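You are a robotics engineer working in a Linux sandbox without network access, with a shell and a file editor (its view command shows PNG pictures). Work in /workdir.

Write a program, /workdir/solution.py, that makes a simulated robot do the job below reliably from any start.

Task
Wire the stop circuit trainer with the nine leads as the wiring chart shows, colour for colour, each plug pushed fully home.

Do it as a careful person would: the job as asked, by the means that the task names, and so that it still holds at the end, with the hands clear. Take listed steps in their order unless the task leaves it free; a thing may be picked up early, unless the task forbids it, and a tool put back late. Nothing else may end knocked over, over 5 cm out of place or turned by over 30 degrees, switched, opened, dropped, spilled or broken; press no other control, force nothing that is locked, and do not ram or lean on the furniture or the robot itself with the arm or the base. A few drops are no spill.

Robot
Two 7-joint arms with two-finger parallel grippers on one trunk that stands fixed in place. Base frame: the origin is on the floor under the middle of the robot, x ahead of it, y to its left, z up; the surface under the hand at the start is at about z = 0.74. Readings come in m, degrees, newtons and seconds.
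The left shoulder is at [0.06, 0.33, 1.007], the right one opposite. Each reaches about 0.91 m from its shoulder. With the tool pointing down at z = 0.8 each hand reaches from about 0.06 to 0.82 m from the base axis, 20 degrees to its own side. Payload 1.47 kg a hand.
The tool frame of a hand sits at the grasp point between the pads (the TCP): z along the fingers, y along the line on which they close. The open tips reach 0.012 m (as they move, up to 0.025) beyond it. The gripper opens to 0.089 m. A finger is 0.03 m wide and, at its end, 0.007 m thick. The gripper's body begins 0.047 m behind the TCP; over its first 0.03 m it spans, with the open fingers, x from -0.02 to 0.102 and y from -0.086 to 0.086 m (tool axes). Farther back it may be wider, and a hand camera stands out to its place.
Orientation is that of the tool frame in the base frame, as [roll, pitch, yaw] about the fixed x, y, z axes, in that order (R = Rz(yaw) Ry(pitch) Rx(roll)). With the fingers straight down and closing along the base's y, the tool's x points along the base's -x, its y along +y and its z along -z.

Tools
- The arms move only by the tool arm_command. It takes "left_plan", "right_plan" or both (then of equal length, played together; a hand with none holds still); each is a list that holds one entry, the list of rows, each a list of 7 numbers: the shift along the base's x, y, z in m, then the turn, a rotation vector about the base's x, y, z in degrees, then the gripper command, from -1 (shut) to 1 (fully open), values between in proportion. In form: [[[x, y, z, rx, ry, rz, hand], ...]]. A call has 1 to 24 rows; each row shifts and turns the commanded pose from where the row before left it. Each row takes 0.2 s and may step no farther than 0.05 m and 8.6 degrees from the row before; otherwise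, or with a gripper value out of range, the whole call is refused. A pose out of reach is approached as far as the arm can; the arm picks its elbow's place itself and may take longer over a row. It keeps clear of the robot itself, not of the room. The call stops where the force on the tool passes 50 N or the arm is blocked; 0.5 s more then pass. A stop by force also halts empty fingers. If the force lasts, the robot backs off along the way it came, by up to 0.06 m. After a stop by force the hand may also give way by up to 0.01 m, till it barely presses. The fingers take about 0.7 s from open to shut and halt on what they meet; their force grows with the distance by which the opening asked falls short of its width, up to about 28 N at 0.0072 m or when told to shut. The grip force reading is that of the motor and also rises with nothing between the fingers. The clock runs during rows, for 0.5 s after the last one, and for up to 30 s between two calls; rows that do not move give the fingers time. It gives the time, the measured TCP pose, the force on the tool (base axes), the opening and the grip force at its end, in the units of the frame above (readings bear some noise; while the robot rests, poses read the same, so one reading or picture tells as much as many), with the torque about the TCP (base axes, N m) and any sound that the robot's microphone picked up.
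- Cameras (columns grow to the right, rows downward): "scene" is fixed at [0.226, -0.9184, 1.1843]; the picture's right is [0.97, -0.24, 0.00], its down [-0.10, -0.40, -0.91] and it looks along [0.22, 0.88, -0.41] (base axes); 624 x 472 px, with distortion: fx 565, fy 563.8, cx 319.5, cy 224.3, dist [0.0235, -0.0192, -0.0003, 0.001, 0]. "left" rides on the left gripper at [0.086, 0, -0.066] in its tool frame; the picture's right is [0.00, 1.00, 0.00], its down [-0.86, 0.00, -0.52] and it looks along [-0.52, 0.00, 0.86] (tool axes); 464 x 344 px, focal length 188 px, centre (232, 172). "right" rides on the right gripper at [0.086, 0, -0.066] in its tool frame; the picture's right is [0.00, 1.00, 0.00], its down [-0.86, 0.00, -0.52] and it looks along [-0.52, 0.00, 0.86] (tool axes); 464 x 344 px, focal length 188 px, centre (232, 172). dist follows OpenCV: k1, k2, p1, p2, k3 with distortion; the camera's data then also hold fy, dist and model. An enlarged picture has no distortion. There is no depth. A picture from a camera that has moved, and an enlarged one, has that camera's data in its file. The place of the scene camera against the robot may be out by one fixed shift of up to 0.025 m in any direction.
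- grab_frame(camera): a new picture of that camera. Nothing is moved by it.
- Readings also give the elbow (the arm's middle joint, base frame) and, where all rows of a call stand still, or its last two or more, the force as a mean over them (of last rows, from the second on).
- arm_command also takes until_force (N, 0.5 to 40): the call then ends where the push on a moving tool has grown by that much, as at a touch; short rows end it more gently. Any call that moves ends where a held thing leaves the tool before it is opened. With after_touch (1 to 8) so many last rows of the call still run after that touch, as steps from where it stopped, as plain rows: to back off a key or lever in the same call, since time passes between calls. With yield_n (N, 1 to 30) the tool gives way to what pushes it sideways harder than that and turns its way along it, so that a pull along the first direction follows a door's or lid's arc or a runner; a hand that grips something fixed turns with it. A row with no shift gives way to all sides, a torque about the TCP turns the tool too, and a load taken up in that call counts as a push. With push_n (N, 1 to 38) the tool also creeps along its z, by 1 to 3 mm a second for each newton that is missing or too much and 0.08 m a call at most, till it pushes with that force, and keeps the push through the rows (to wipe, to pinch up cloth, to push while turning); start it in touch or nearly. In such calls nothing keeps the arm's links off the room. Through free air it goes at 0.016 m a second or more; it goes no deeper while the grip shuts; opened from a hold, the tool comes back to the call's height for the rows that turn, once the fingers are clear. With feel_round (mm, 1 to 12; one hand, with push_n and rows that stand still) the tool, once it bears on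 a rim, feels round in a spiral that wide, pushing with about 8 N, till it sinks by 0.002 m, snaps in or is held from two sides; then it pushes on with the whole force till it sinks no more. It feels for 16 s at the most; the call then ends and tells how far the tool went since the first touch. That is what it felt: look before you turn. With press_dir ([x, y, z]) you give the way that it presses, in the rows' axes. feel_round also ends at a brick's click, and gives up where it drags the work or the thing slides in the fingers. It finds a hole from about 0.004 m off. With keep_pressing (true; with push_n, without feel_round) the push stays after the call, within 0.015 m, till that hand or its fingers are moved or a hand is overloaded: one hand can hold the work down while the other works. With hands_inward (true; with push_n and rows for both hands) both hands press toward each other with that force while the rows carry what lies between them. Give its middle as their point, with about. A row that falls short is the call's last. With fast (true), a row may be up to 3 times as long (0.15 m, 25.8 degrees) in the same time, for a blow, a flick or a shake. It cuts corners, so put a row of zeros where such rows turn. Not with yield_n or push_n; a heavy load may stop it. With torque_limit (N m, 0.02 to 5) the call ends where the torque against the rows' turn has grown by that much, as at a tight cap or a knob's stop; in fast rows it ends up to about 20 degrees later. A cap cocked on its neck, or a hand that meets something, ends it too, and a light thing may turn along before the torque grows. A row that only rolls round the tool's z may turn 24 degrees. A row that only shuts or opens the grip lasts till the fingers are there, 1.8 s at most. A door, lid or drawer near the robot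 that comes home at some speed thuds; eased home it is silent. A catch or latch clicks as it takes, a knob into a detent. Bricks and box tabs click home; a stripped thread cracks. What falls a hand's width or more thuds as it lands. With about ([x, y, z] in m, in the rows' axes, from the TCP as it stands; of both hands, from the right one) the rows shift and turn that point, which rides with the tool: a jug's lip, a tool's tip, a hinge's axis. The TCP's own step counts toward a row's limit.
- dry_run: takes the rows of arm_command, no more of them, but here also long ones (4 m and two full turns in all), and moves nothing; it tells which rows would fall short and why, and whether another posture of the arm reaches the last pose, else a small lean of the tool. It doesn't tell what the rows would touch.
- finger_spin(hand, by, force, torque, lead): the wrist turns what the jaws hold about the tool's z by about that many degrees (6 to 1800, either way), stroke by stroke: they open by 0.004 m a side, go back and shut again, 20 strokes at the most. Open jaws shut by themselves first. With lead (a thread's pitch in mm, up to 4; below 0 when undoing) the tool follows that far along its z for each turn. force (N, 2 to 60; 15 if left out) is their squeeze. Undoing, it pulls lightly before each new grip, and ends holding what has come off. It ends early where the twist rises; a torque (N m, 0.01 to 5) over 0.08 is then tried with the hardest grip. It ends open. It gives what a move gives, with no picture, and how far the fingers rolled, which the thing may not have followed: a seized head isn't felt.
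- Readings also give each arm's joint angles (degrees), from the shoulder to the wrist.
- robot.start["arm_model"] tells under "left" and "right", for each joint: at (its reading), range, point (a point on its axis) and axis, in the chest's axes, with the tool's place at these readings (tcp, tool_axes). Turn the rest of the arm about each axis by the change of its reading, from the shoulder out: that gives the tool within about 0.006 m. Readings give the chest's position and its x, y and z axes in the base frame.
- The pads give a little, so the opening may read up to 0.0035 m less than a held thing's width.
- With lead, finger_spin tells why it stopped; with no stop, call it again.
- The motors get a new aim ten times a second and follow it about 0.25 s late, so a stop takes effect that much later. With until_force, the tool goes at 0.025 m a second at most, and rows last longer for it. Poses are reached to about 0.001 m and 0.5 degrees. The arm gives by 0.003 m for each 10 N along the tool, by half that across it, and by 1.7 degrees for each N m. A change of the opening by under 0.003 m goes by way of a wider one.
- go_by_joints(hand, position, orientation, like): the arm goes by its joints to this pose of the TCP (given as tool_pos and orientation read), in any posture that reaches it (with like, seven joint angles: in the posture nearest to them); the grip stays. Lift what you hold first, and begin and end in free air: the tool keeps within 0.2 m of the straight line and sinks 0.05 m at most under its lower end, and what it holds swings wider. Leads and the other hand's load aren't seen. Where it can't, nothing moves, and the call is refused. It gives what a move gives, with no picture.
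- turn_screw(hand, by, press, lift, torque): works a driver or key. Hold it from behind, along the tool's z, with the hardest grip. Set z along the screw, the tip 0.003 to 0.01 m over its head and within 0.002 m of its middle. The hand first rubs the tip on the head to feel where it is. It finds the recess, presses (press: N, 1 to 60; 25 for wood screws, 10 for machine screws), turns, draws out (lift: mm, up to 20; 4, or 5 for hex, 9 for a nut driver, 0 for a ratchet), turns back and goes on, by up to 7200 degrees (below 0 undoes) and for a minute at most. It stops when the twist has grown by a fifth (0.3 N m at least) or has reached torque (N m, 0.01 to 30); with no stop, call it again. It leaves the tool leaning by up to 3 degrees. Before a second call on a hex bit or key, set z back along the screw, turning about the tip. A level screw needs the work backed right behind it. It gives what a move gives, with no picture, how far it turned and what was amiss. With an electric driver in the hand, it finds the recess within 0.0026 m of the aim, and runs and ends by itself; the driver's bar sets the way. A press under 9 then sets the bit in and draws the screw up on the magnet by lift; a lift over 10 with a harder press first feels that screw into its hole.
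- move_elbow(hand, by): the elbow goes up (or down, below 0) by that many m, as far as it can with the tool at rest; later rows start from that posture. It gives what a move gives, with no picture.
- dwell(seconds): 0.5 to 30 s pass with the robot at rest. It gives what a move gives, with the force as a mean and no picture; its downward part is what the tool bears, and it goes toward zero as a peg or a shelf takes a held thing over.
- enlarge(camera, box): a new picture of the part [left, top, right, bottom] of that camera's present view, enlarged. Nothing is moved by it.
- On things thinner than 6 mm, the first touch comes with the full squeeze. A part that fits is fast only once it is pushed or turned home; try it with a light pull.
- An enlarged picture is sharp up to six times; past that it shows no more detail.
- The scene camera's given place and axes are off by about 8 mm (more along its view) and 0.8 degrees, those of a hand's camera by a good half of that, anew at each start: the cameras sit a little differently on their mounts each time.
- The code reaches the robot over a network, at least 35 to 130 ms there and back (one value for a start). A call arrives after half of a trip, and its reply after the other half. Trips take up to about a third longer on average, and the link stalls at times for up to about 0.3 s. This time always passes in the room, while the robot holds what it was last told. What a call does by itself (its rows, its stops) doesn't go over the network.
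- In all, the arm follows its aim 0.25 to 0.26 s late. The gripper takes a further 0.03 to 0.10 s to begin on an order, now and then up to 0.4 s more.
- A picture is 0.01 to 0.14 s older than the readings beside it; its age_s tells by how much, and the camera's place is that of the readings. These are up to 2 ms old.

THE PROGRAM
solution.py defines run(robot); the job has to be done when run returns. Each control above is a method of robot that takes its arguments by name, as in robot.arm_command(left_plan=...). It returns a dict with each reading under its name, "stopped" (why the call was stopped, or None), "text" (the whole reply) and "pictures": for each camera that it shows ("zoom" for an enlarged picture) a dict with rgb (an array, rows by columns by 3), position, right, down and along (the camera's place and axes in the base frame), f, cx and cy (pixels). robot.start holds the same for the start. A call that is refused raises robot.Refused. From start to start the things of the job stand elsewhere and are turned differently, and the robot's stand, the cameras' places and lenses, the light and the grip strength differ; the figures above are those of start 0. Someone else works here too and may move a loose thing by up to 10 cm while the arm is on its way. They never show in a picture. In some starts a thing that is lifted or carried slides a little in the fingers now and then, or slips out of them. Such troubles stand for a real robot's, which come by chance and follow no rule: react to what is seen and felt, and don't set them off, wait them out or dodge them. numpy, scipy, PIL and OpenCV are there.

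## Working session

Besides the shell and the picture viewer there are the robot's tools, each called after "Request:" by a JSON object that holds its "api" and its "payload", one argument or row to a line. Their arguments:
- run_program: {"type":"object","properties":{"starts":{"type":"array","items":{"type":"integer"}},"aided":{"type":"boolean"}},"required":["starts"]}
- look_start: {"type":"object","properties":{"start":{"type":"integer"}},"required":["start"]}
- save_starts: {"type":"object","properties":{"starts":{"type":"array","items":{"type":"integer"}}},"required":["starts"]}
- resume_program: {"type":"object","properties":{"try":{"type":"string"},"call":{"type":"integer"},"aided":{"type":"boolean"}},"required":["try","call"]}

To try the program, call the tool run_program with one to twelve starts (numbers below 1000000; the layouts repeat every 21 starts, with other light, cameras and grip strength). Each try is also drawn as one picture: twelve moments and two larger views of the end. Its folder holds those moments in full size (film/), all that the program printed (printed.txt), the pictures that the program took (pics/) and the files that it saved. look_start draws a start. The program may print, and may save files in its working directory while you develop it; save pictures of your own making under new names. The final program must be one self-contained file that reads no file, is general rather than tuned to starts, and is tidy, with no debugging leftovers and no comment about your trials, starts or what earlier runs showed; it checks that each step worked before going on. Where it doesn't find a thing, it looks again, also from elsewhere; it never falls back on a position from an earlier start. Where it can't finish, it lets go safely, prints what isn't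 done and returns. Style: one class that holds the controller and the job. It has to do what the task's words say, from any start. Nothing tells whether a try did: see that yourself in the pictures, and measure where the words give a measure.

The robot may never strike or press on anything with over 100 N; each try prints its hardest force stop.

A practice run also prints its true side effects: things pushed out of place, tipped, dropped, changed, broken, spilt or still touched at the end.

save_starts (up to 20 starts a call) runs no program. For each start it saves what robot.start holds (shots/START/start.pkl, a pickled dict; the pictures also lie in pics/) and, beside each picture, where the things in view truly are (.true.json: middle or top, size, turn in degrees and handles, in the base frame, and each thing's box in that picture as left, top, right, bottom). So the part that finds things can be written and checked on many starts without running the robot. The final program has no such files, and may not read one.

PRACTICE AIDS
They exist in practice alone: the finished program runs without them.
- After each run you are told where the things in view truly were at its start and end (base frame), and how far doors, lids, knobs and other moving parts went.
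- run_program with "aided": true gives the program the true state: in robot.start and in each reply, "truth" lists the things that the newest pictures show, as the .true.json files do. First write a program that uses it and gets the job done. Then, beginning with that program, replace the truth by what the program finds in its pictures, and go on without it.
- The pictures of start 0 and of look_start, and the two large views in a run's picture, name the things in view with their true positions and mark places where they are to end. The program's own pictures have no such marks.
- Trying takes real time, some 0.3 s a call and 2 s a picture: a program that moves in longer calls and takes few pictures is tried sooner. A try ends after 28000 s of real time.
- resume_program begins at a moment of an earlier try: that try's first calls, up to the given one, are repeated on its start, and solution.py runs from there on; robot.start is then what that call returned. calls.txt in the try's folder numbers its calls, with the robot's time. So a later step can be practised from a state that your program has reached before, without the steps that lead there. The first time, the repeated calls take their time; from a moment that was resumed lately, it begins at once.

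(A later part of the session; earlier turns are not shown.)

```bash
cd /workdir; sed -n 1,250p dev/see.py
```

```text
from core import *
import itertools
from scipy.spatial import cKDTree
from types import SimpleNamespace as Record


class See(Core):
    COLOURS = ("yellow", "green", "blue", "red", "black")
    CHROMA = ((0.17, -1.3, 0.42), (-0.75, -0.6, 0.33), (-0.35, 0.62, 0.3), (1.15, -0.12, 0.33))
    PANEL = (-0.150, 0.050, -0.255, 0.165, 0.0347)
    RAIL = (0.099, 0.121, -0.365, 0.275, 0.022)
    TABS = (-0.080, -0.020, -0.276, 0.186, 0.005)
    STOP = (-0.067, -0.033, 0.118, 0.152, 0.052)
    LAMP = (-0.099, -0.073, -0.227, -0.201, 0.042)
    TABLE = (-0.185, 0.33, -0.64, 0.55)
    PROFILE = np.array([(0, 5.3), (0.7, 6), (28, 6), (30, 4.6)]) / 1000
    BARREL, LENGTH, OUTLET, LEAD = 0.030, 0.048, 0.021, 0.395
    TIPS = 0.0255
    CELL = 0.002

    # ------------------------------------------------------------ what a picture shows

    def floor(self, points, margin=0.0):
        """Height of the fixed surface under points."""
        height = np.zeros(np.shape(points)[:-1])
        for x0, x1, y0, y1, top in (self.TABS, self.RAIL, self.PANEL, self.LAMP, self.STOP):
            x, y = points[..., 0], points[..., 1]
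            height = np.where((x > x0 - margin) & (x < x1 + margin) & (y > y0 - margin) & (y < y1 + margin), top, height)
        return height

    @staticmethod
    def corners(x, y, z):
        return np.array(np.meshgrid(x, y, z)).reshape(3, -1).T

    def outline(self, view, points, grow=0):
        """The mask of the points' convex hull in the view."""
        mask = np.zeros(view["rgb"].shape[:2], np.uint8)
        hull = cv2.convexHull((self.project(view, points).clip(-2e4, 2e4) * 16).astype(np.int32))
        cv2.fillConvexPoly(mask, hull, 1, shift=4)
        return (cv2.dilate(mask, np.ones((2 * grow + 1,) * 2, np.uint8)) if grow else mask) > 0

    def backdrop(self, view):
        """For each pixel the point of the fixed scene that it looks at, and whether that is an upright side."""
        eye, axes = self.camera(view)
        rows, columns = view["rgb"].shape[:2]
        u, v = (np.arange(columns) + 0.5 - view["cx"]) / view["f"], (np.arange(rows) + 0.5 - view["cy"]) / view["f"]
        ray = (axes[0, :, None, None] * u + axes[1, :, None, None] * v[:, None] + axes[2, :, None, None]).astype(np.float32)
        inverse = 1 / np.where(np.abs(ray) < 1e-6, 1e-6, ray)
        x, y, z = eye.tolist()
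        far, side = np.where(ray[2] < -0.05, -z * inverse[2], 9), np.zeros((rows, columns), bool)
        for x0, x1, y0, y1, top in (self.RAIL, self.PANEL):
            a, b, c, d = (x0 - x) * inverse[0], (x1 - x) * inverse[0], (y0 - y) * inverse[1], (y1 - y) * inverse[1]
            wall, lid = np.maximum(np.minimum(a, b), np.minimum(c, d)), (top - z) * inverse[2]
            enter = np.maximum(wall, lid)
            hit = (enter < np.minimum(np.maximum(a, b), np.maximum(c, d))) & (enter < far) & (lid > 0)
            far, side = np.where(hit, enter, far), np.where(hit, wall > lid, side)
        return eye.astype(np.float32)[:, None, None] + far * ray, side

    def study(self, view):
        """Add to a view how like each lead colour its pixels are, and what hides them."""
        if "like" in view:
            return view
        rgb = cv2.GaussianBlur(view["rgb"] * self.balance[view["hand"]], (0, 0), 0.5) + 4
        (x, y, z), side = self.backdrop(view)
        scale = view["f"] / self.camera(view)[0][2]
        spread = lambda mask, m: cv2.dilate(mask.astype(np.uint8), np.ones((2 * int(m * scale + 1) + 1,) * 2, np.uint8)) > 0
        face, rail = ~side & (z > 0.03), ~side & (z > 0.01) & (z < 0.03)
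        hand, pose = np.zeros_like(side), self.to_pose(view["hand"], *view["tool"])
        gap, tips = view["width"] / 2 - 0.0005, self.tips(view["width"])
        for sign in (1, -1):
            for thick, low, high in ((0.008, -0.016, tips + 0.0005), (0.015, -0.03, tips - 0.009), (0.045, -0.045, tips - 0.036)):
                box = self.corners((-0.0155, 0.0155), (sign * gap, sign * (gap + thick)), (low, high))
                hand |= self.outline(view, pose[:3] + box @ self.axes(pose).T, 2)
        hand |= self.outline(view, pose[:3] + self.corners((-0.02, 0.03), (-0.05, 0.05), (-0.047,)) @ self.axes(pose).T, 2)
        a, b = (1.12 * np.log((rgb[..., k] + 13) / (rgb[..., 1] + 13)) for k in (0, 2))
        along = np.array([(a * p + b * q) / (p * p + q * q) for p, q, _ in self.CHROMA])
        nearest = np.argmax(along * np.hypot(*np.array(self.CHROMA, np.float32).T[:2])[:, None, None], 0)
        along[0] -= 0.13 * spread(face & (y > 0.052), 0.001)
        like = [np.clip(0.5 + (along[k] - least) / 0.2, 0, 1) * (nearest == k) for k, (*_, least) in enumerate(self.CHROMA)]
        grey, tinted = rgb.max(2), np.max(like, 0)
        table = (z < 0.001) & (x > self.TABLE[0]) & (x < 0.29) & (y > self.TABLE[2]) & (y < self.TABLE[3])
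        plain = ~hand & (tinted < 0.1)
        murky = spread(side | ((x > self.TABS[0]) & (x < self.TABS[1]) & (y > self.TABS[2] - 0.002) & (y < self.TABS[3] + 0.002) & table), 0.0012)
        murky |= spread(~(table | face | rail), 0.001) | spread(table, 0.0003) & spread(rail | face, 0.0003)
        murky |= rail & (np.hypot(x - 0.11, (y + 0.045) % 0.034 - 0.017) < 0.0045)
        murky |= face & (cv2.remap(self.print, (y - self.PANEL[2]) * 2000, (x - self.PANEL[0]) * 2000, cv2.INTER_NEAREST) > 0)
        floors = [m & plain & ~murky for m in (table, rail, face)]
        levels = [(m.sum() * weight, np.percentile(grey[m], 80) / k if m.any() else 150)
                  for m, k, weight in zip(floors, (1, 0.7, 1.35), (1, 0.1, 1))]
        on_table, _, on_face = (np.float32(level if count > 2000 else max(levels)[1]) for count, level in levels)
        grey = grey / np.where(face, on_face, on_table)
        warmth = cv2.GaussianBlur(a - b, (0, 0), 0.8)
        cold, warm = ((np.median(warmth[m]) - warmth) / 0.16 * k if m.any() else 0 * warmth for m, k in zip(floors, (1, -1)))
        dark = 0.5 + (0.75 - grey) * 2
        for ground, hue, level in ((floors[0], cold, 0.6), (floors[1], warm, 0.65)):
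            groove, hollow = (self.dip(grey, ground, 2 * int(m * scale + 1) + 1) for m in (0.003, 0.009))
            dark = np.where(ground, 0.3 * hue.clip(-0.5, 1) + 0.6 * (level - grey) + 0.5 * groove + 0.55 * hollow, dark)
        like.append(np.clip(3 * dark - 1, 0, 1) * (tinted < 0.1) * (1 - cv2.dilate(tinted, np.ones((3, 3), np.uint8))))
        metal = np.where(table & ~murky, cold.clip(0, 1), np.nan)
        hidden = np.where(hand | (x > 0.315) & spread(plain & (warmth < np.median(warmth[table] if table.any() else 0) - 0.08), 0.012), 9, z)
        for k, (x0, x1, y0, y1, top) in ((3, self.STOP), (1, self.LAMP)):
            rim = self.heading(np.arange(0, 360, 30)) * (x1 - x0) / 2 + [(x0 + x1) / 2, (y0 + y1) / 2, 0]
            mask = self.outline(view, np.vstack([rim + [0, 0, top], rim + [0, 0, self.FACE]]))
            hidden[spread(mask, 0.001) & spread((like[k] > 0.1) | (like[4] > 0.1), 0.0005)] = 9
        view.update(like=np.array(like, np.float32), hidden=hidden.astype(np.float32), murky=murky, face=face,
                    grey=grey, metal=metal.astype(np.float32), scale=scale, eye=self.camera(view)[0], lens=self.matrix(view))
        return view

    @staticmethod
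    def dip(grey, ground, size):
        """How much darker pixels are than the ground on both sides of them."""
        kernel = np.ones((size, size), np.uint8)
        light = cv2.erode(np.where(ground, cv2.dilate(grey * ground, kernel), np.float32(9)), kernel)
        return 1 - grey / np.maximum(light, grey)

    def learn_print(self, views):
        """Balance the cameras' colours on the panel, and map its print, which is not to be taken for the black lead."""
        self.print, self.balance, layers = np.zeros((400, 840), np.uint8), {}, []
        for hand in self.HANDS:
            flat = [self.flatten(v, v["rgb"], self.FACE, (-0.14, -0.24), (60, 90), 0.003) for v in views if v["hand"] == hand]
            pixels = np.vstack([[100, 100, 100], *(f[f[..., 1] > 60] for f in flat)])
            self.balance[hand] = (np.median(pixels[:, 1:2] / pixels.clip(1), 0) * [1.01, 1, 0.96]).astype(np.float32)
        for view in (self.study(dict(v)) for v in views):
            shown = np.where((view["hidden"] < 1) & (view["like"][1:4].max(0) < 0.3), view["grey"], np.nan)
            layer = self.flatten(view, shown.astype(np.float32), self.FACE, self.PANEL[::2], self.print.shape, 0.0005)
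            layers.append(np.where(layer > 0, layer, np.nan))
        grey = np.nanmedian(layers + [np.ones(self.print.shape)], 0)
        dark = grey < 0.8 * cv2.morphologyEx(grey, cv2.MORPH_CLOSE, np.ones((45, 45), np.uint8))
        self.print = cv2.dilate(dark.astype(np.uint8), cv2.getStructuringElement(cv2.MORPH_ELLIPSE, (5, 5)))

    def tips(self, width):
        """How far the finger tips reach beyond the TCP."""
        return float(np.interp(width, (0.025, 0.04, 0.06, 0.089), (self.TIPS, 0.0245, 0.0215, 0.0128)))

    def read(self, view, image, points, outside=0.0):
        """Values of an image of the view at points of the room."""
        p = points.reshape(-1, 3) @ view["lens"][:, :3].T + view["lens"][:, 3]
        u = np.pad((p[:, :2] / np.maximum(p[:, 2:], 1e-3)).astype(np.float32), ((0, -len(p) % 64), (0, 0)))
        values = cv2.remap(image, u.reshape(-1, 64, 2), None, cv2.INTER_LINEAR, borderValue=outside)
        return values.ravel()[:len(p)].reshape(points.shape[:-1])

    def evidence(self, view, colour, points):
        """How like the colour the view is at points, and whether it can tell."""
        key = "blind", colour
        if key not in view:
            blind = np.delete(view["like"][:4], [colour] * (colour < 4), 0).max(0)
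            view[key] = np.maximum(blind, view["murky"] if colour == 4 else view["like"][4] * ~view["murky"])
        sure = (self.read(view, view["hidden"], points, 9.0) < points[..., 2] + 0.002) & (self.read(view, view[key], points) < 0.5)
        return self.read(view, view["like"][colour], points), sure

    # ------------------------------------------------------------ the leads in space

    def carve(self, views, low, high, top=0.11):
        """Count for each cell of a box the views that show each colour there, and those that show none."""
        low = np.r_[np.maximum(low[:2], (-0.22, -0.65)), 0.0015]
        shape = (np.r_[np.minimum(high[:2], (0.37, 0.55)), top] - low) / self.CELL
        votes = np.zeros(np.ceil(shape[[2, 0, 1]]).astype(int), np.int32)
        for view in map(self.study, views):
            grow = np.ones((2 * int(0.0006 * view["scale"] + 0.6) + 1,) * 2, np.uint8)
            hits = view["like"] > 0.5
            hits[4] &= ~view["murky"]
            hits = np.array([cv2.dilate(hit.astype(np.uint8), grow) for hit in hits], np.int32)
            coloured = hits[:4].any(0)
            code = (hits << 4 * np.arange(5, dtype=np.int32)[:, None, None]).sum(0, np.int32)
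            code += (~coloured & (hits[4] == 0)) * np.int32(1 << 20)
            code += (~coloured & (hits[4] == 0) & ~view["murky"]) * np.int32(1 << 24)
            rays = np.linalg.solve(view["lens"][:, :3], self.corners((0, 464), (0, 344), (1,)).T).T
            for k, plane in enumerate(votes):
                z = low[2] + k * self.CELL
                seen = (view["eye"] + rays * ((z - view["eye"][2]) / np.minimum(rays[:, 2:], -0.1)) - low)[:, :2] / self.CELL
                (i0, j0), (i1, j1) = seen.min(0).clip(0, plane.shape).astype(int), seen.max(0).clip(0, plane.shape).astype(int)
                if i1 > i0 and j1 > j0:
                    if z < 0.06:
                        shown = code * (view["hidden"] < z + 0.0005)
                    level = [[0, self.CELL, low[0] + i0 * self.CELL], [self.CELL, 0, low[1] + j0 * self.CELL], [0, 0, z], [0, 0, 1]]
                    plane[i0:i1, j0:j1] += cv2.warpPerspective(shown, view["lens"] @ level, (j1 - j0, i1 - i0),
                                                               flags=cv2.INTER_NEAREST | cv2.WARP_INVERSE_MAP)
        scene = Record(views=views, low=low, votes=votes, points=[], plugs=[])
        cells = np.argwhere((votes & 0xEEEEE) > 0)
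        points = low + cells[:, [1, 2, 0]] * self.CELL
        for colour in range(5):
            hits, misses = self.tally(votes[tuple(cells.T)], colour)
            there = (hits >= 2 + 4 * misses) & (points[:, 2] > self.floor(points, -0.001))
            if colour == 4:
                there &= (hits >= 3) & (points[:, 2] > self.floor(points, 0.002) + 0.0012)
                there[there] = cKDTree(np.vstack(scene.points + [[9, 9, 9]])).query(points[there], distance_upper_bound=0.0035)[0] > 1
            scene.points.append(points[there])
        return scene

    @staticmethod
    def tally(votes, colour):
        return (votes >> 4 * colour) & 15, (votes >> (24 if colour == 4 else 20)) & 15

    def poll(self, scene, colour, points):
        """The views for and against the colour at points."""
        cells = np.round((points - scene.low) / self.CELL).astype(int)[..., [2, 0, 1]]
        inside = ((cells >= 0) & (cells < scene.votes.shape)).all(-1)
        votes = scene.votes[tuple(np.moveaxis(cells * inside[..., None], -1, 0))]
        return self.tally(votes * inside, colour)

    def across(self, axis):
        """Two directions square to the axis and to each other, the first one level."""
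        first = self.unit(np.cross(axis + [1e-6, 0, 0], [0, 0, 1]))
        return first, np.cross(first, axis)

    def contour(self, eye, rear, axis):
        """Points and normals of a barrel's outline as seen from eye."""
        side = self.unit(np.cross(axis, rear - eye))
        sides = np.repeat([side, -side], 8, 0)
        points = [rear + np.tile(np.linspace(0.002, 0.027, 8), 2)[:, None] * axis + 0.006 * sides]
        normals = [sides]
        for end, angles in ((0, -np.radians([25, 50, 70, 90, 110, 130, 155])), (self.BARREL, np.radians([20, 40, 60, 120, 140, 160]))):
            normal = np.outer(np.cos(angles), side) + np.outer(np.sin(angles), np.cross(self.unit(rear + end * axis - eye), side))
            radial = normal - np.outer(normal @ axis, axis)
            s, r = self.PROFILE[np.argmax(np.c_[normal @ axis, np.linalg.norm(radial, axis=1)] @ self.PROFILE.T, 1)].T
            points.append(rear + s[:, None] * axis + r[:, None] * self.unit(radial))
            normals.append(normal)
        return np.vstack(points), np.vstack(normals)

    def fit_barrel(self, views, colour, rear, axis, bands=(0.004, 0.003, 0.002, 0.002), prior=None):
        """Fit a barrel's outline to the edges in the views; gives its pose and how well it is borne out."""
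        first, prior = np.r_[rear + 0.015 * axis, axis], np.diag([0.05] * 3 + [0.001] * 3) if prior is None else prior
        for band in bands:
            rows, offsets, tested, centre = [np.zeros((0, 6))], [[]], 0, rear + 0.015 * axis
            for view in views:
                points, normals = self.contour(view["eye"], rear, axis)
                like, sure = self.evidence(view, colour, points[:, None] + normals[:, None] * np.linspace(-band, band, 13)[:, None])
                sure = sure[:, 3:].all(1)
                like = np.maximum.accumulate(like[:, ::-1], 1)[:, ::-1]
                good = sure & (like[:, 0] > 0.7) & (like[:, -1] < 0.35)
                tested += sure.sum()
                offsets.append((np.trapezoid(like, dx=band / 6) - band)[good])
                rows.append(np.c_[normals, normals * ((points - centre) @ axis)[:, None]][good])
            rows, offsets, step = np.vstack(rows), np.concatenate(offsets), np.zeros(6)
            if len(offsets) < 6:
                return rear, axis, 0.0, 0
            hold = np.vstack([prior, np.r_[0, 0, 0, axis]])
            pull = np.r_[prior @ (first - np.r_[centre, axis]), 0]
            for _ in range(3):
                weight = 1 / np.sqrt(1 + ((offsets - rows @ step) / (0.2 * band)) ** 2)
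                step = np.linalg.lstsq(np.vstack([rows * weight[:, None], hold]), np.r_[offsets * weight, pull], rcond=None)[0]
            axis = self.unit(axis + step[3:])
            rear = centre + step[:3] - 0.015 * axis
        borne = (np.abs(offsets - rows @ step) < 0.0009).sum()
        return rear, axis, borne / max(tested, 1), borne

    def support(self, views, colour, points):
        """Mean likeness to the colour at points, over the views that can tell."""
        like, sure = np.moveaxis(np.array([self.evidence(v, colour, points) for v in views]), 1, 0)
        return ((like * sure).sum(0) + 0.1) / (sure.sum(0) + 0.3)
```

```bash
cd /workdir; sed -n 251,480p dev/see.py
```

```text
    def complete_plug(self, views, colour, rear, axis):
        """Tell a barrel's pin end by its outlet and its pin."""
        options = []
        for rear, axis in ((rear, axis), (rear + self.BARREL * axis, -axis)):
            first, second = self.across(axis)
            angles = np.radians(np.arange(0, 360, 10))[:, None]
            ways = np.cos(angles) * first + np.sin(angles) * second
            r, s = np.mgrid[0.008:0.0141:0.002, -0.0018:0.002:0.0018].reshape(2, -1)[..., None]
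            points = rear + (self.OUTLET + s) * axis + r * ways[:, None]
            outlet = (self.support(views, colour, points) * (points[..., 2] > self.floor(points) - 0.001)).mean(1)
            beside = self.support(views, colour, rear + (self.OUTLET + 3 * s[::3]) * axis + r[::3] * ways[:, None])
            beside += self.support(views, colour, rear + (self.OUTLET - 3 * s[::3]) * axis + r[::3] * ways[:, None])
            outlet -= 0.2 * beside.mean(1)
            marks = []
            for view in views:
                side = self.unit(np.cross(axis, rear - view["eye"]))
                points = rear + np.linspace(0.035, 0.045, 6)[:, None, None] * axis + np.linspace(-0.0035, 0.0035, 11)[:, None] * side
                like, sure = self.evidence(view, colour, points)
                grey = np.log(self.read(view, view["grey"], points, 1.0))
                ridge = np.abs(grey - np.linspace(grey[:, 0], grey[:, -1], 11).T)[:, 2:-2].mean(1).clip(0, 0.25)
                metal = self.read(view, view["metal"], points)
                metal = 0.25 * (metal[:, 4:7].mean(1) - metal[:, [0, -1]].min(1)).clip(0, 1)
                marks += list(np.where(np.isnan(metal), ridge, (ridge + 2 * metal) / 3)[(sure & (like < 0.5) | (colour == 4) & sure).all(1)])
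            pin = (sum(marks) + 0.2) / (len(marks) + 2)
            tip = rear + self.LENGTH * axis
            score = outlet.max() + 2.5 * pin - (tip[2] < self.floor(tip, -0.002) - 0.002 and axis[2] > -0.93)
            near = np.exp((outlet - outlet.max()) / 0.04) * (ways @ ways[outlet.argmax()] > 0.7)
            options.append(Record(colour=colour, rear=rear, axis=axis, outlet=self.unit(near @ ways), score=score, stub=outlet.max(), pin=pin))
        worse, plug = sorted(options, key=lambda p: p.score)
        plug.margin, plug.centre = plug.score - worse.score, plug.rear + 0.015 * plug.axis
        return plug

    def showing(self, views, point):
        return [v for v in views if self.read(v, v["hidden"], point[None], 9.0)[0] < point[2] + 0.008]

    def find_plugs(self, scene, colours=range(5)):
        """Find the barrels among the carved cells and fit a plug to each."""
        k = np.arange(90) + 0.5
        axes = self.heading(k * 137.508) * np.sqrt(1 - (k / 90) ** 2)[:, None] + np.outer(k / 90, [0, 0, 1])
        axes = np.vstack([self.heading(np.arange(0, 180, 12.0)), axes[10:], [0, 0, 1]])
        first, second = self.across(axes)
        s, a, b = np.array([(s, a, b) for s in (-0.012, -0.006, 0, 0.006, 0.012)
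                            for a, b in ((0.004, 0), (-0.004, 0), (0, 0.004), (0, -0.004))]).T[..., None]
        body = s * axes[:, None] + a * first[:, None] + b * second[:, None]
        for colour in colours:
            points = scene.points[colour]
            points = points[points[:, 2] > self.floor(points) + 0.003]
            points = points[np.round((points - scene.low) / self.CELL).sum(1) % 2 == 0]

            def filled(p):
                hits, misses = self.poll(scene, colour, p)
                return np.where(hits >= 1 + 4 * misses, np.minimum(0.5 + 0.25 * hits, 1), 0.4 * (misses == 0))

            points = points[filled(points[:, None] + 0.0037 * np.vstack([np.eye(3), -np.eye(3)])).mean(1) > 0.8][:3000]
            if not len(points):
                continue
            fill = np.concatenate([filled(points[i:i + 200, None, None] + body).mean(2) for i in range(0, len(points), 200)])
            score, best = fill.max(1), fill.argmax(1)
            score = score + 0.02 * (np.abs(points[:, 2] - self.floor(points) - 0.006) < 0.002) * (best < 15)
            for _ in range(30):
                k = score.argmax()
                if score[k] < 0.78:
                    break
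                views, axis = self.showing(scene.views, points[k]), axes[best[k]]
                rear, axis, quality, borne = self.fit_barrel(views, colour, points[k] - 0.015 * axis, axis)
                score[np.linalg.norm(points - points[k], axis=1) < 0.0055] = 0
                centre = rear + 0.015 * axis
                rivals = [p for p in scene.plugs if p.colour == colour and self.apart(centre, p.rear, p.axis, self.BARREL) < 0.0102]
                if quality < 0.42 or borne < 18 or centre[2] < self.floor(centre, -0.003) + 0.002 or any(p.quality > quality for p in rivals):
                    continue
                plug = self.complete_plug(views, colour, rear, axis)
                plug.quality, plug.borne = quality, borne
                scene.plugs = [p for p in scene.plugs if not any(p is r for r in rivals)] + [plug]
                if quality > 0.6:
                    score[self.apart(points, plug.rear, plug.axis, self.BARREL) < 0.009] = 0
        return scene.plugs

    @staticmethod
    def apart(points, start, axis, length):
        """Distance of points from a straight piece."""
        offset = points - start
        return np.linalg.norm(offset - np.clip(offset @ axis, 0, length)[..., None] * axis, axis=-1)

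    def mouths(self, plug):
        """Where a plug's cable may begin: the points, the ways, and a cost for each that differs from what was seen."""
        angles = np.radians(np.arange(0, 360, 30))[:, None]
        ways = np.tile(np.cos(angles) * plug.outlet + np.sin(angles) * np.cross(plug.axis, plug.outlet), (2, 1))
        along = np.repeat([self.OUTLET, self.BARREL - self.OUTLET], 12)[:, None]
        return plug.rear + along * plug.axis + 0.012 * ways, ways, 2.5 * np.linalg.norm(ways - plug.outlet, axis=1) + 3 * (np.arange(24) > 11)

    def trace(self, scene, plug, ends):
        """Follow the cable from a plug; gives the doubt and the path to each of the other plugs, and last to nowhere."""
        step, tree = 0.005, cKDTree(np.vstack([scene.points[plug.colour], [9, 9, 9]]))
        bends = np.radians([0] + [10] * 6 + [24] * 10)
        rolls = np.r_[0, np.arange(6) / 6, np.arange(10) / 10] * 2 * np.pi
        (points, ways, costs), found = self.mouths(plug), [(np.inf, None)] * (len(ends) + 1)
        paths, ends = points[:, None], [self.mouths(end) for end in ends]
        for k in range(1, 80):
            first, second = self.across(ways)
            new = (np.cos(bends)[:, None] * ways[:, None] + np.sin(bends)[:, None] * (
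                np.cos(rolls)[:, None] * first[:, None] + np.sin(rolls)[:, None] * second[:, None])).reshape(-1, 3)
            points = np.repeat(paths[:, -1], len(bends), 0) + step * new
            off = (tree.query(points, distance_upper_bound=0.005)[0].clip(0.0012, 0.005) - 0.0012) / 0.0038
            hits, misses = self.poll(scene, plug.colour, points)
            cost = off * np.where(misses > hits + 1, 2.0, 0.8)
            cost += 3 * (points[:, 2] < self.floor(points, -0.002) - 0.001) * (points[:, 0] > self.TABLE[0])
            cost += (costs[:, None] + 0.45 * (bends / bends[-1]) ** 2).ravel()
            if k > 6:
                back = np.linalg.norm(points.reshape(len(paths), 1, -1, 3)[:, :, :1] - paths[:, :-4, None], axis=3).min(1)
                cost += 0.6 * np.repeat(back[:, 0] < 0.005, len(bends))
            order = np.argsort(cost)
            cells = np.c_[np.round(points[order] / 0.005), np.round(new[order] * 1.5)] @ 1000.0 ** np.arange(-3, 3)
            keep = order[np.sort(np.unique(cells, return_index=True)[1])[:200]]
            paths, ways, costs = np.concatenate([paths[keep // len(bends)], points[keep, None]], 1), new[keep], cost[keep]
            length = k * step + 0.024
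            for n, (mouths, outward, odd) in enumerate(ends if length > 0.35 else ()):
                miss = (np.linalg.norm(paths[:, -1:] - mouths, axis=2) / 0.007) ** 2 + 3 * (1 + ways @ outward.T) + odd
                doubt = costs + miss.min(1) + ((length - self.LEAD) / 0.012) ** 2
                if doubt.min() < found[n][0]:
                    found[n] = doubt.min(), paths[doubt.argmin()]
            if k == 73:
                found[-1] = costs[0] + 18, paths[0]
        return np.array([doubt for doubt, _ in found]), [path for _, path in found]

    def settle(self, views, colour, path):
        """Fit a traced cable to the middle of what the views show of it, which tells its height well."""
        n = len(path)
        bend = np.kron(np.diff(np.eye(n), 2, 0), np.eye(3))
        for band in (0.0045, 0.004, 0.004):
            way, spread = self.unit(np.gradient(path, axis=0)), np.linspace(-band, band, 13)
            blocks, pull = 0.3 * way[:, :, None] * way[:, None] + 0.004 * np.eye(3), np.zeros((n, 3))
            for view in views:
                side = self.unit(np.cross(way, path - view["eye"]))
                like, sure = self.evidence(view, colour, path[:, None] + side[:, None] * spread[:, None])
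                offset, width = like @ spread / (like.sum(1) + 1e-6), like.sum(1) * band / 6
                good = sure.all(1) & (like[:, [0, -1]].max(1) < 0.4) & (width > 0.0015) & (width < 0.0055)
                weight = good / (1 + (offset / (0.4 * band)) ** 2)
                blocks += weight[:, None, None] * side[:, :, None] * side[:, None]
                pull += (weight * offset)[:, None] * side
            stiff = 0.25 * bend.T @ bend
            path = path + np.linalg.solve(linalg.block_diag(*blocks) + stiff, pull.ravel() - stiff @ path.ravel()).reshape(n, 3)
            path[:, 2] = np.maximum(path[:, 2], np.where(path[:, 0] > self.TABLE[0], self.floor(path, -0.002) + 0.0012, -1))
        return path

    def find_leads(self, scene, colour, count, fixed=()):
        """The likeliest leads of a colour; each has a path, and its plugs at its start and, if seen, at its end."""
        plugs, links = sorted([p for p in scene.plugs if p.colour == colour], key=lambda p: -p.quality)[:2 * count + 2], {}
        plugs = [p for k, p in enumerate(plugs) if p.quality > 0.55 or all(np.linalg.norm(p.centre - q.centre) > 0.016 for q in plugs[:k])]
        for i, plug in enumerate([*fixed, *plugs]):
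            others = [(j, p) for j, p in enumerate([*fixed, *plugs]) if j != i]
            for (j, end), doubt, path in zip(others + [(i, None)], *self.trace(scene, plug, [p for _, p in others])):
                ends, key = [plug, end] if end else [plug], frozenset((i, j))
                doubt += sum(30 * max(0, 0.7 - p.quality) for p in ends) + 12 * (not end) - 15 * (min(key) < len(fixed))
                if doubt < min(75, links[key].doubt if key in links else 75):
                    links[key] = Record(colour=colour, plugs=ends, doubt=doubt, path=path, key=key)
        options = [(75 * count, [])] + [(75 * (count - 1) + link.doubt, [link]) for link in links.values()]
        for a, b in itertools.combinations(links.values(), 2) if count > 1 else ():
            if not a.key & b.key:
                options.append((a.doubt + b.doubt + 0.9 * (cKDTree(a.path).query(b.path)[0] < 0.004).sum(), [a, b]))
        least, leads = min(options, key=lambda option: option[0])
        for lead in leads:
            lead.path = self.settle(scene.views, colour, lead.path)
            lead.margin = min(cost for cost, others in options if not any(lead is other for other in others)) - least
        return leads

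    def body(self, lead):
        """Points all along a lead, with its plugs, and how thick it is at each."""
        parts = [np.linspace(lead.path[:-1], lead.path[1:], 4, endpoint=False).swapaxes(0, 1).reshape(-1, 3)]
        for plug in lead.plugs:
            parts.append(plug.rear + self.OUTLET * plug.axis + np.outer(np.arange(0.006, 0.012, 0.00125), plug.outlet))
            parts.append(plug.rear + np.outer(np.arange(0.031, 0.046, 0.00125), plug.axis))
        barrels = [plug.rear + np.outer(np.arange(0.004, 0.027, 0.00125), plug.axis) for plug in lead.plugs]
        return np.vstack(parts + barrels), np.repeat([0.001, 0.004], [sum(map(len, parts)), sum(map(len, barrels))])

    def crossings(self, lower, upper):
        """Where two leads cross as seen from above: the place, and by how much the second is higher."""
        (a, ra), (b, rb) = self.body(lower), self.body(upper)
        gap = np.linalg.norm(a[:, None, :2] - b[:, :2], axis=2) - np.maximum(ra[:, None], rb)
        runs, n = ndimage.label(gap < 0, np.ones((3, 3)))
        found = []
        for k in range(1, n + 1):
            i, j = np.nonzero(runs == k)
            found.append((a[i].mean(0), (b[j, 2] - a[i, 2]).mean(), rb[j].mean() > 0.002))
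        return found

    def edges(self, eye, rear, axis):
        """Points and normals of what shows of a held plug: barrel's ends, pin, and the hole in its rear."""
        points, normals = (a[[5, 7, 13, 15, *range(16, 29)]] for a in self.contour(eye, rear, axis))
        side = self.unit(np.cross(axis, rear - eye))
        onward = self.unit(axis - (axis @ self.unit(rear + self.LENGTH * axis - eye)) * self.unit(rear + self.LENGTH * axis - eye))
        flanks = np.repeat([side, -side], 3, 0)
        pin = rear + np.tile([0.0405, 0.0425, 0.0445], 2)[:, None] * axis + 0.0019 * flanks
        ahead = self.unit(np.cross(np.cross(axis, onward), axis))
        tip = rear + self.LENGTH * axis + 0.001 * ahead + np.outer([-0.0003, 0.0003], side)
        spokes = self.heading(np.arange(0, 360, 45.0))[:, :2] @ [side, ahead]
        return np.vstack([points, pin, tip, rear + 0.002 * spokes]), np.vstack([normals, flanks, onward, onward, spokes])

    def gauge(self, views, rear, axis, anchor):
        """Fit a held plug to the edges in its hand's pictures, in tool axes; gives its pose and how clear that is.

        The anchor (s, normal, level) is a plane that the point s of its axis is known to lie in."""
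        mount, (s, normal, level) = self.mount[views[0]["hand"]], anchor
        eye, axes = self.EYE + mount[:3] @ self.EYE_AXES, Rotation.from_rotvec(mount[3:6]).as_matrix() @ self.EYE_AXES
        images = [np.log(cv2.GaussianBlur(v["rgb"].astype(np.float32), (0, 0), 0.7) + 10) for v in views]
        sideways, sight = np.array([0.0, 1.0, 0.0]), rear + s * axis - eye
        slide, hinge = self.unit(np.cross(normal, sideways)), eye + sight * (level - eye @ normal) / (sight @ normal)
        for reach, *ranges in ((0.0007, (0.012, 49), (25, 51), (0, 1), (0, 1)), (0.0006, (0.0012, 7), (2.4, 7), (0.002, 9), (3, 7)),
                               (0.0004, (0.0005, 7), (1, 7), (0.0005, 7), (1, 7))):
            along, pitch, aside, skew = np.array(np.meshgrid(*(np.linspace(-r, r, n) for r, n in ranges))).reshape(4, -1, 1)
            turns = Rotation.from_rotvec(pitch * sideways + skew * np.cross(sideways, axis), degrees=True)
            hinges = hinge + along * slide + aside * sideways
            points, normals = self.edges(eye, hinge - s * axis, axis)
            probes = points - hinge + np.array([-reach, reach])[:, None, None] * normals
            seen = ((turns.as_matrix() @ probes.reshape(-1, 3).T).swapaxes(1, 2) + (hinges - eye)[:, None]) @ axes.T
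            score = 0
            for view, image in zip(views, images):
                pixels = (view["f"] * seen[..., :2] / seen[..., 2:] + (view["cx"] - 0.5, view["cy"] - 0.5)).astype(np.float32)
                inside, outside = np.split(cv2.remap(image, pixels, None, cv2.INTER_LINEAR, borderMode=cv2.BORDER_REPLICATE), 2, 1)
                steps = np.abs(outside - inside).max(2)
                steps[:, -8:] = (outside - inside)[:, -8:].max(2).clip(0)
                score = score + (steps / (steps + 0.2)).mean(1) / len(views)
            weight = np.exp((score - score.max()) / 0.002)
            hinge, axis = weight @ hinges / weight.sum(), self.unit(weight @ turns.apply(axis))
        return hinge - s * axis, axis, score.max()
```

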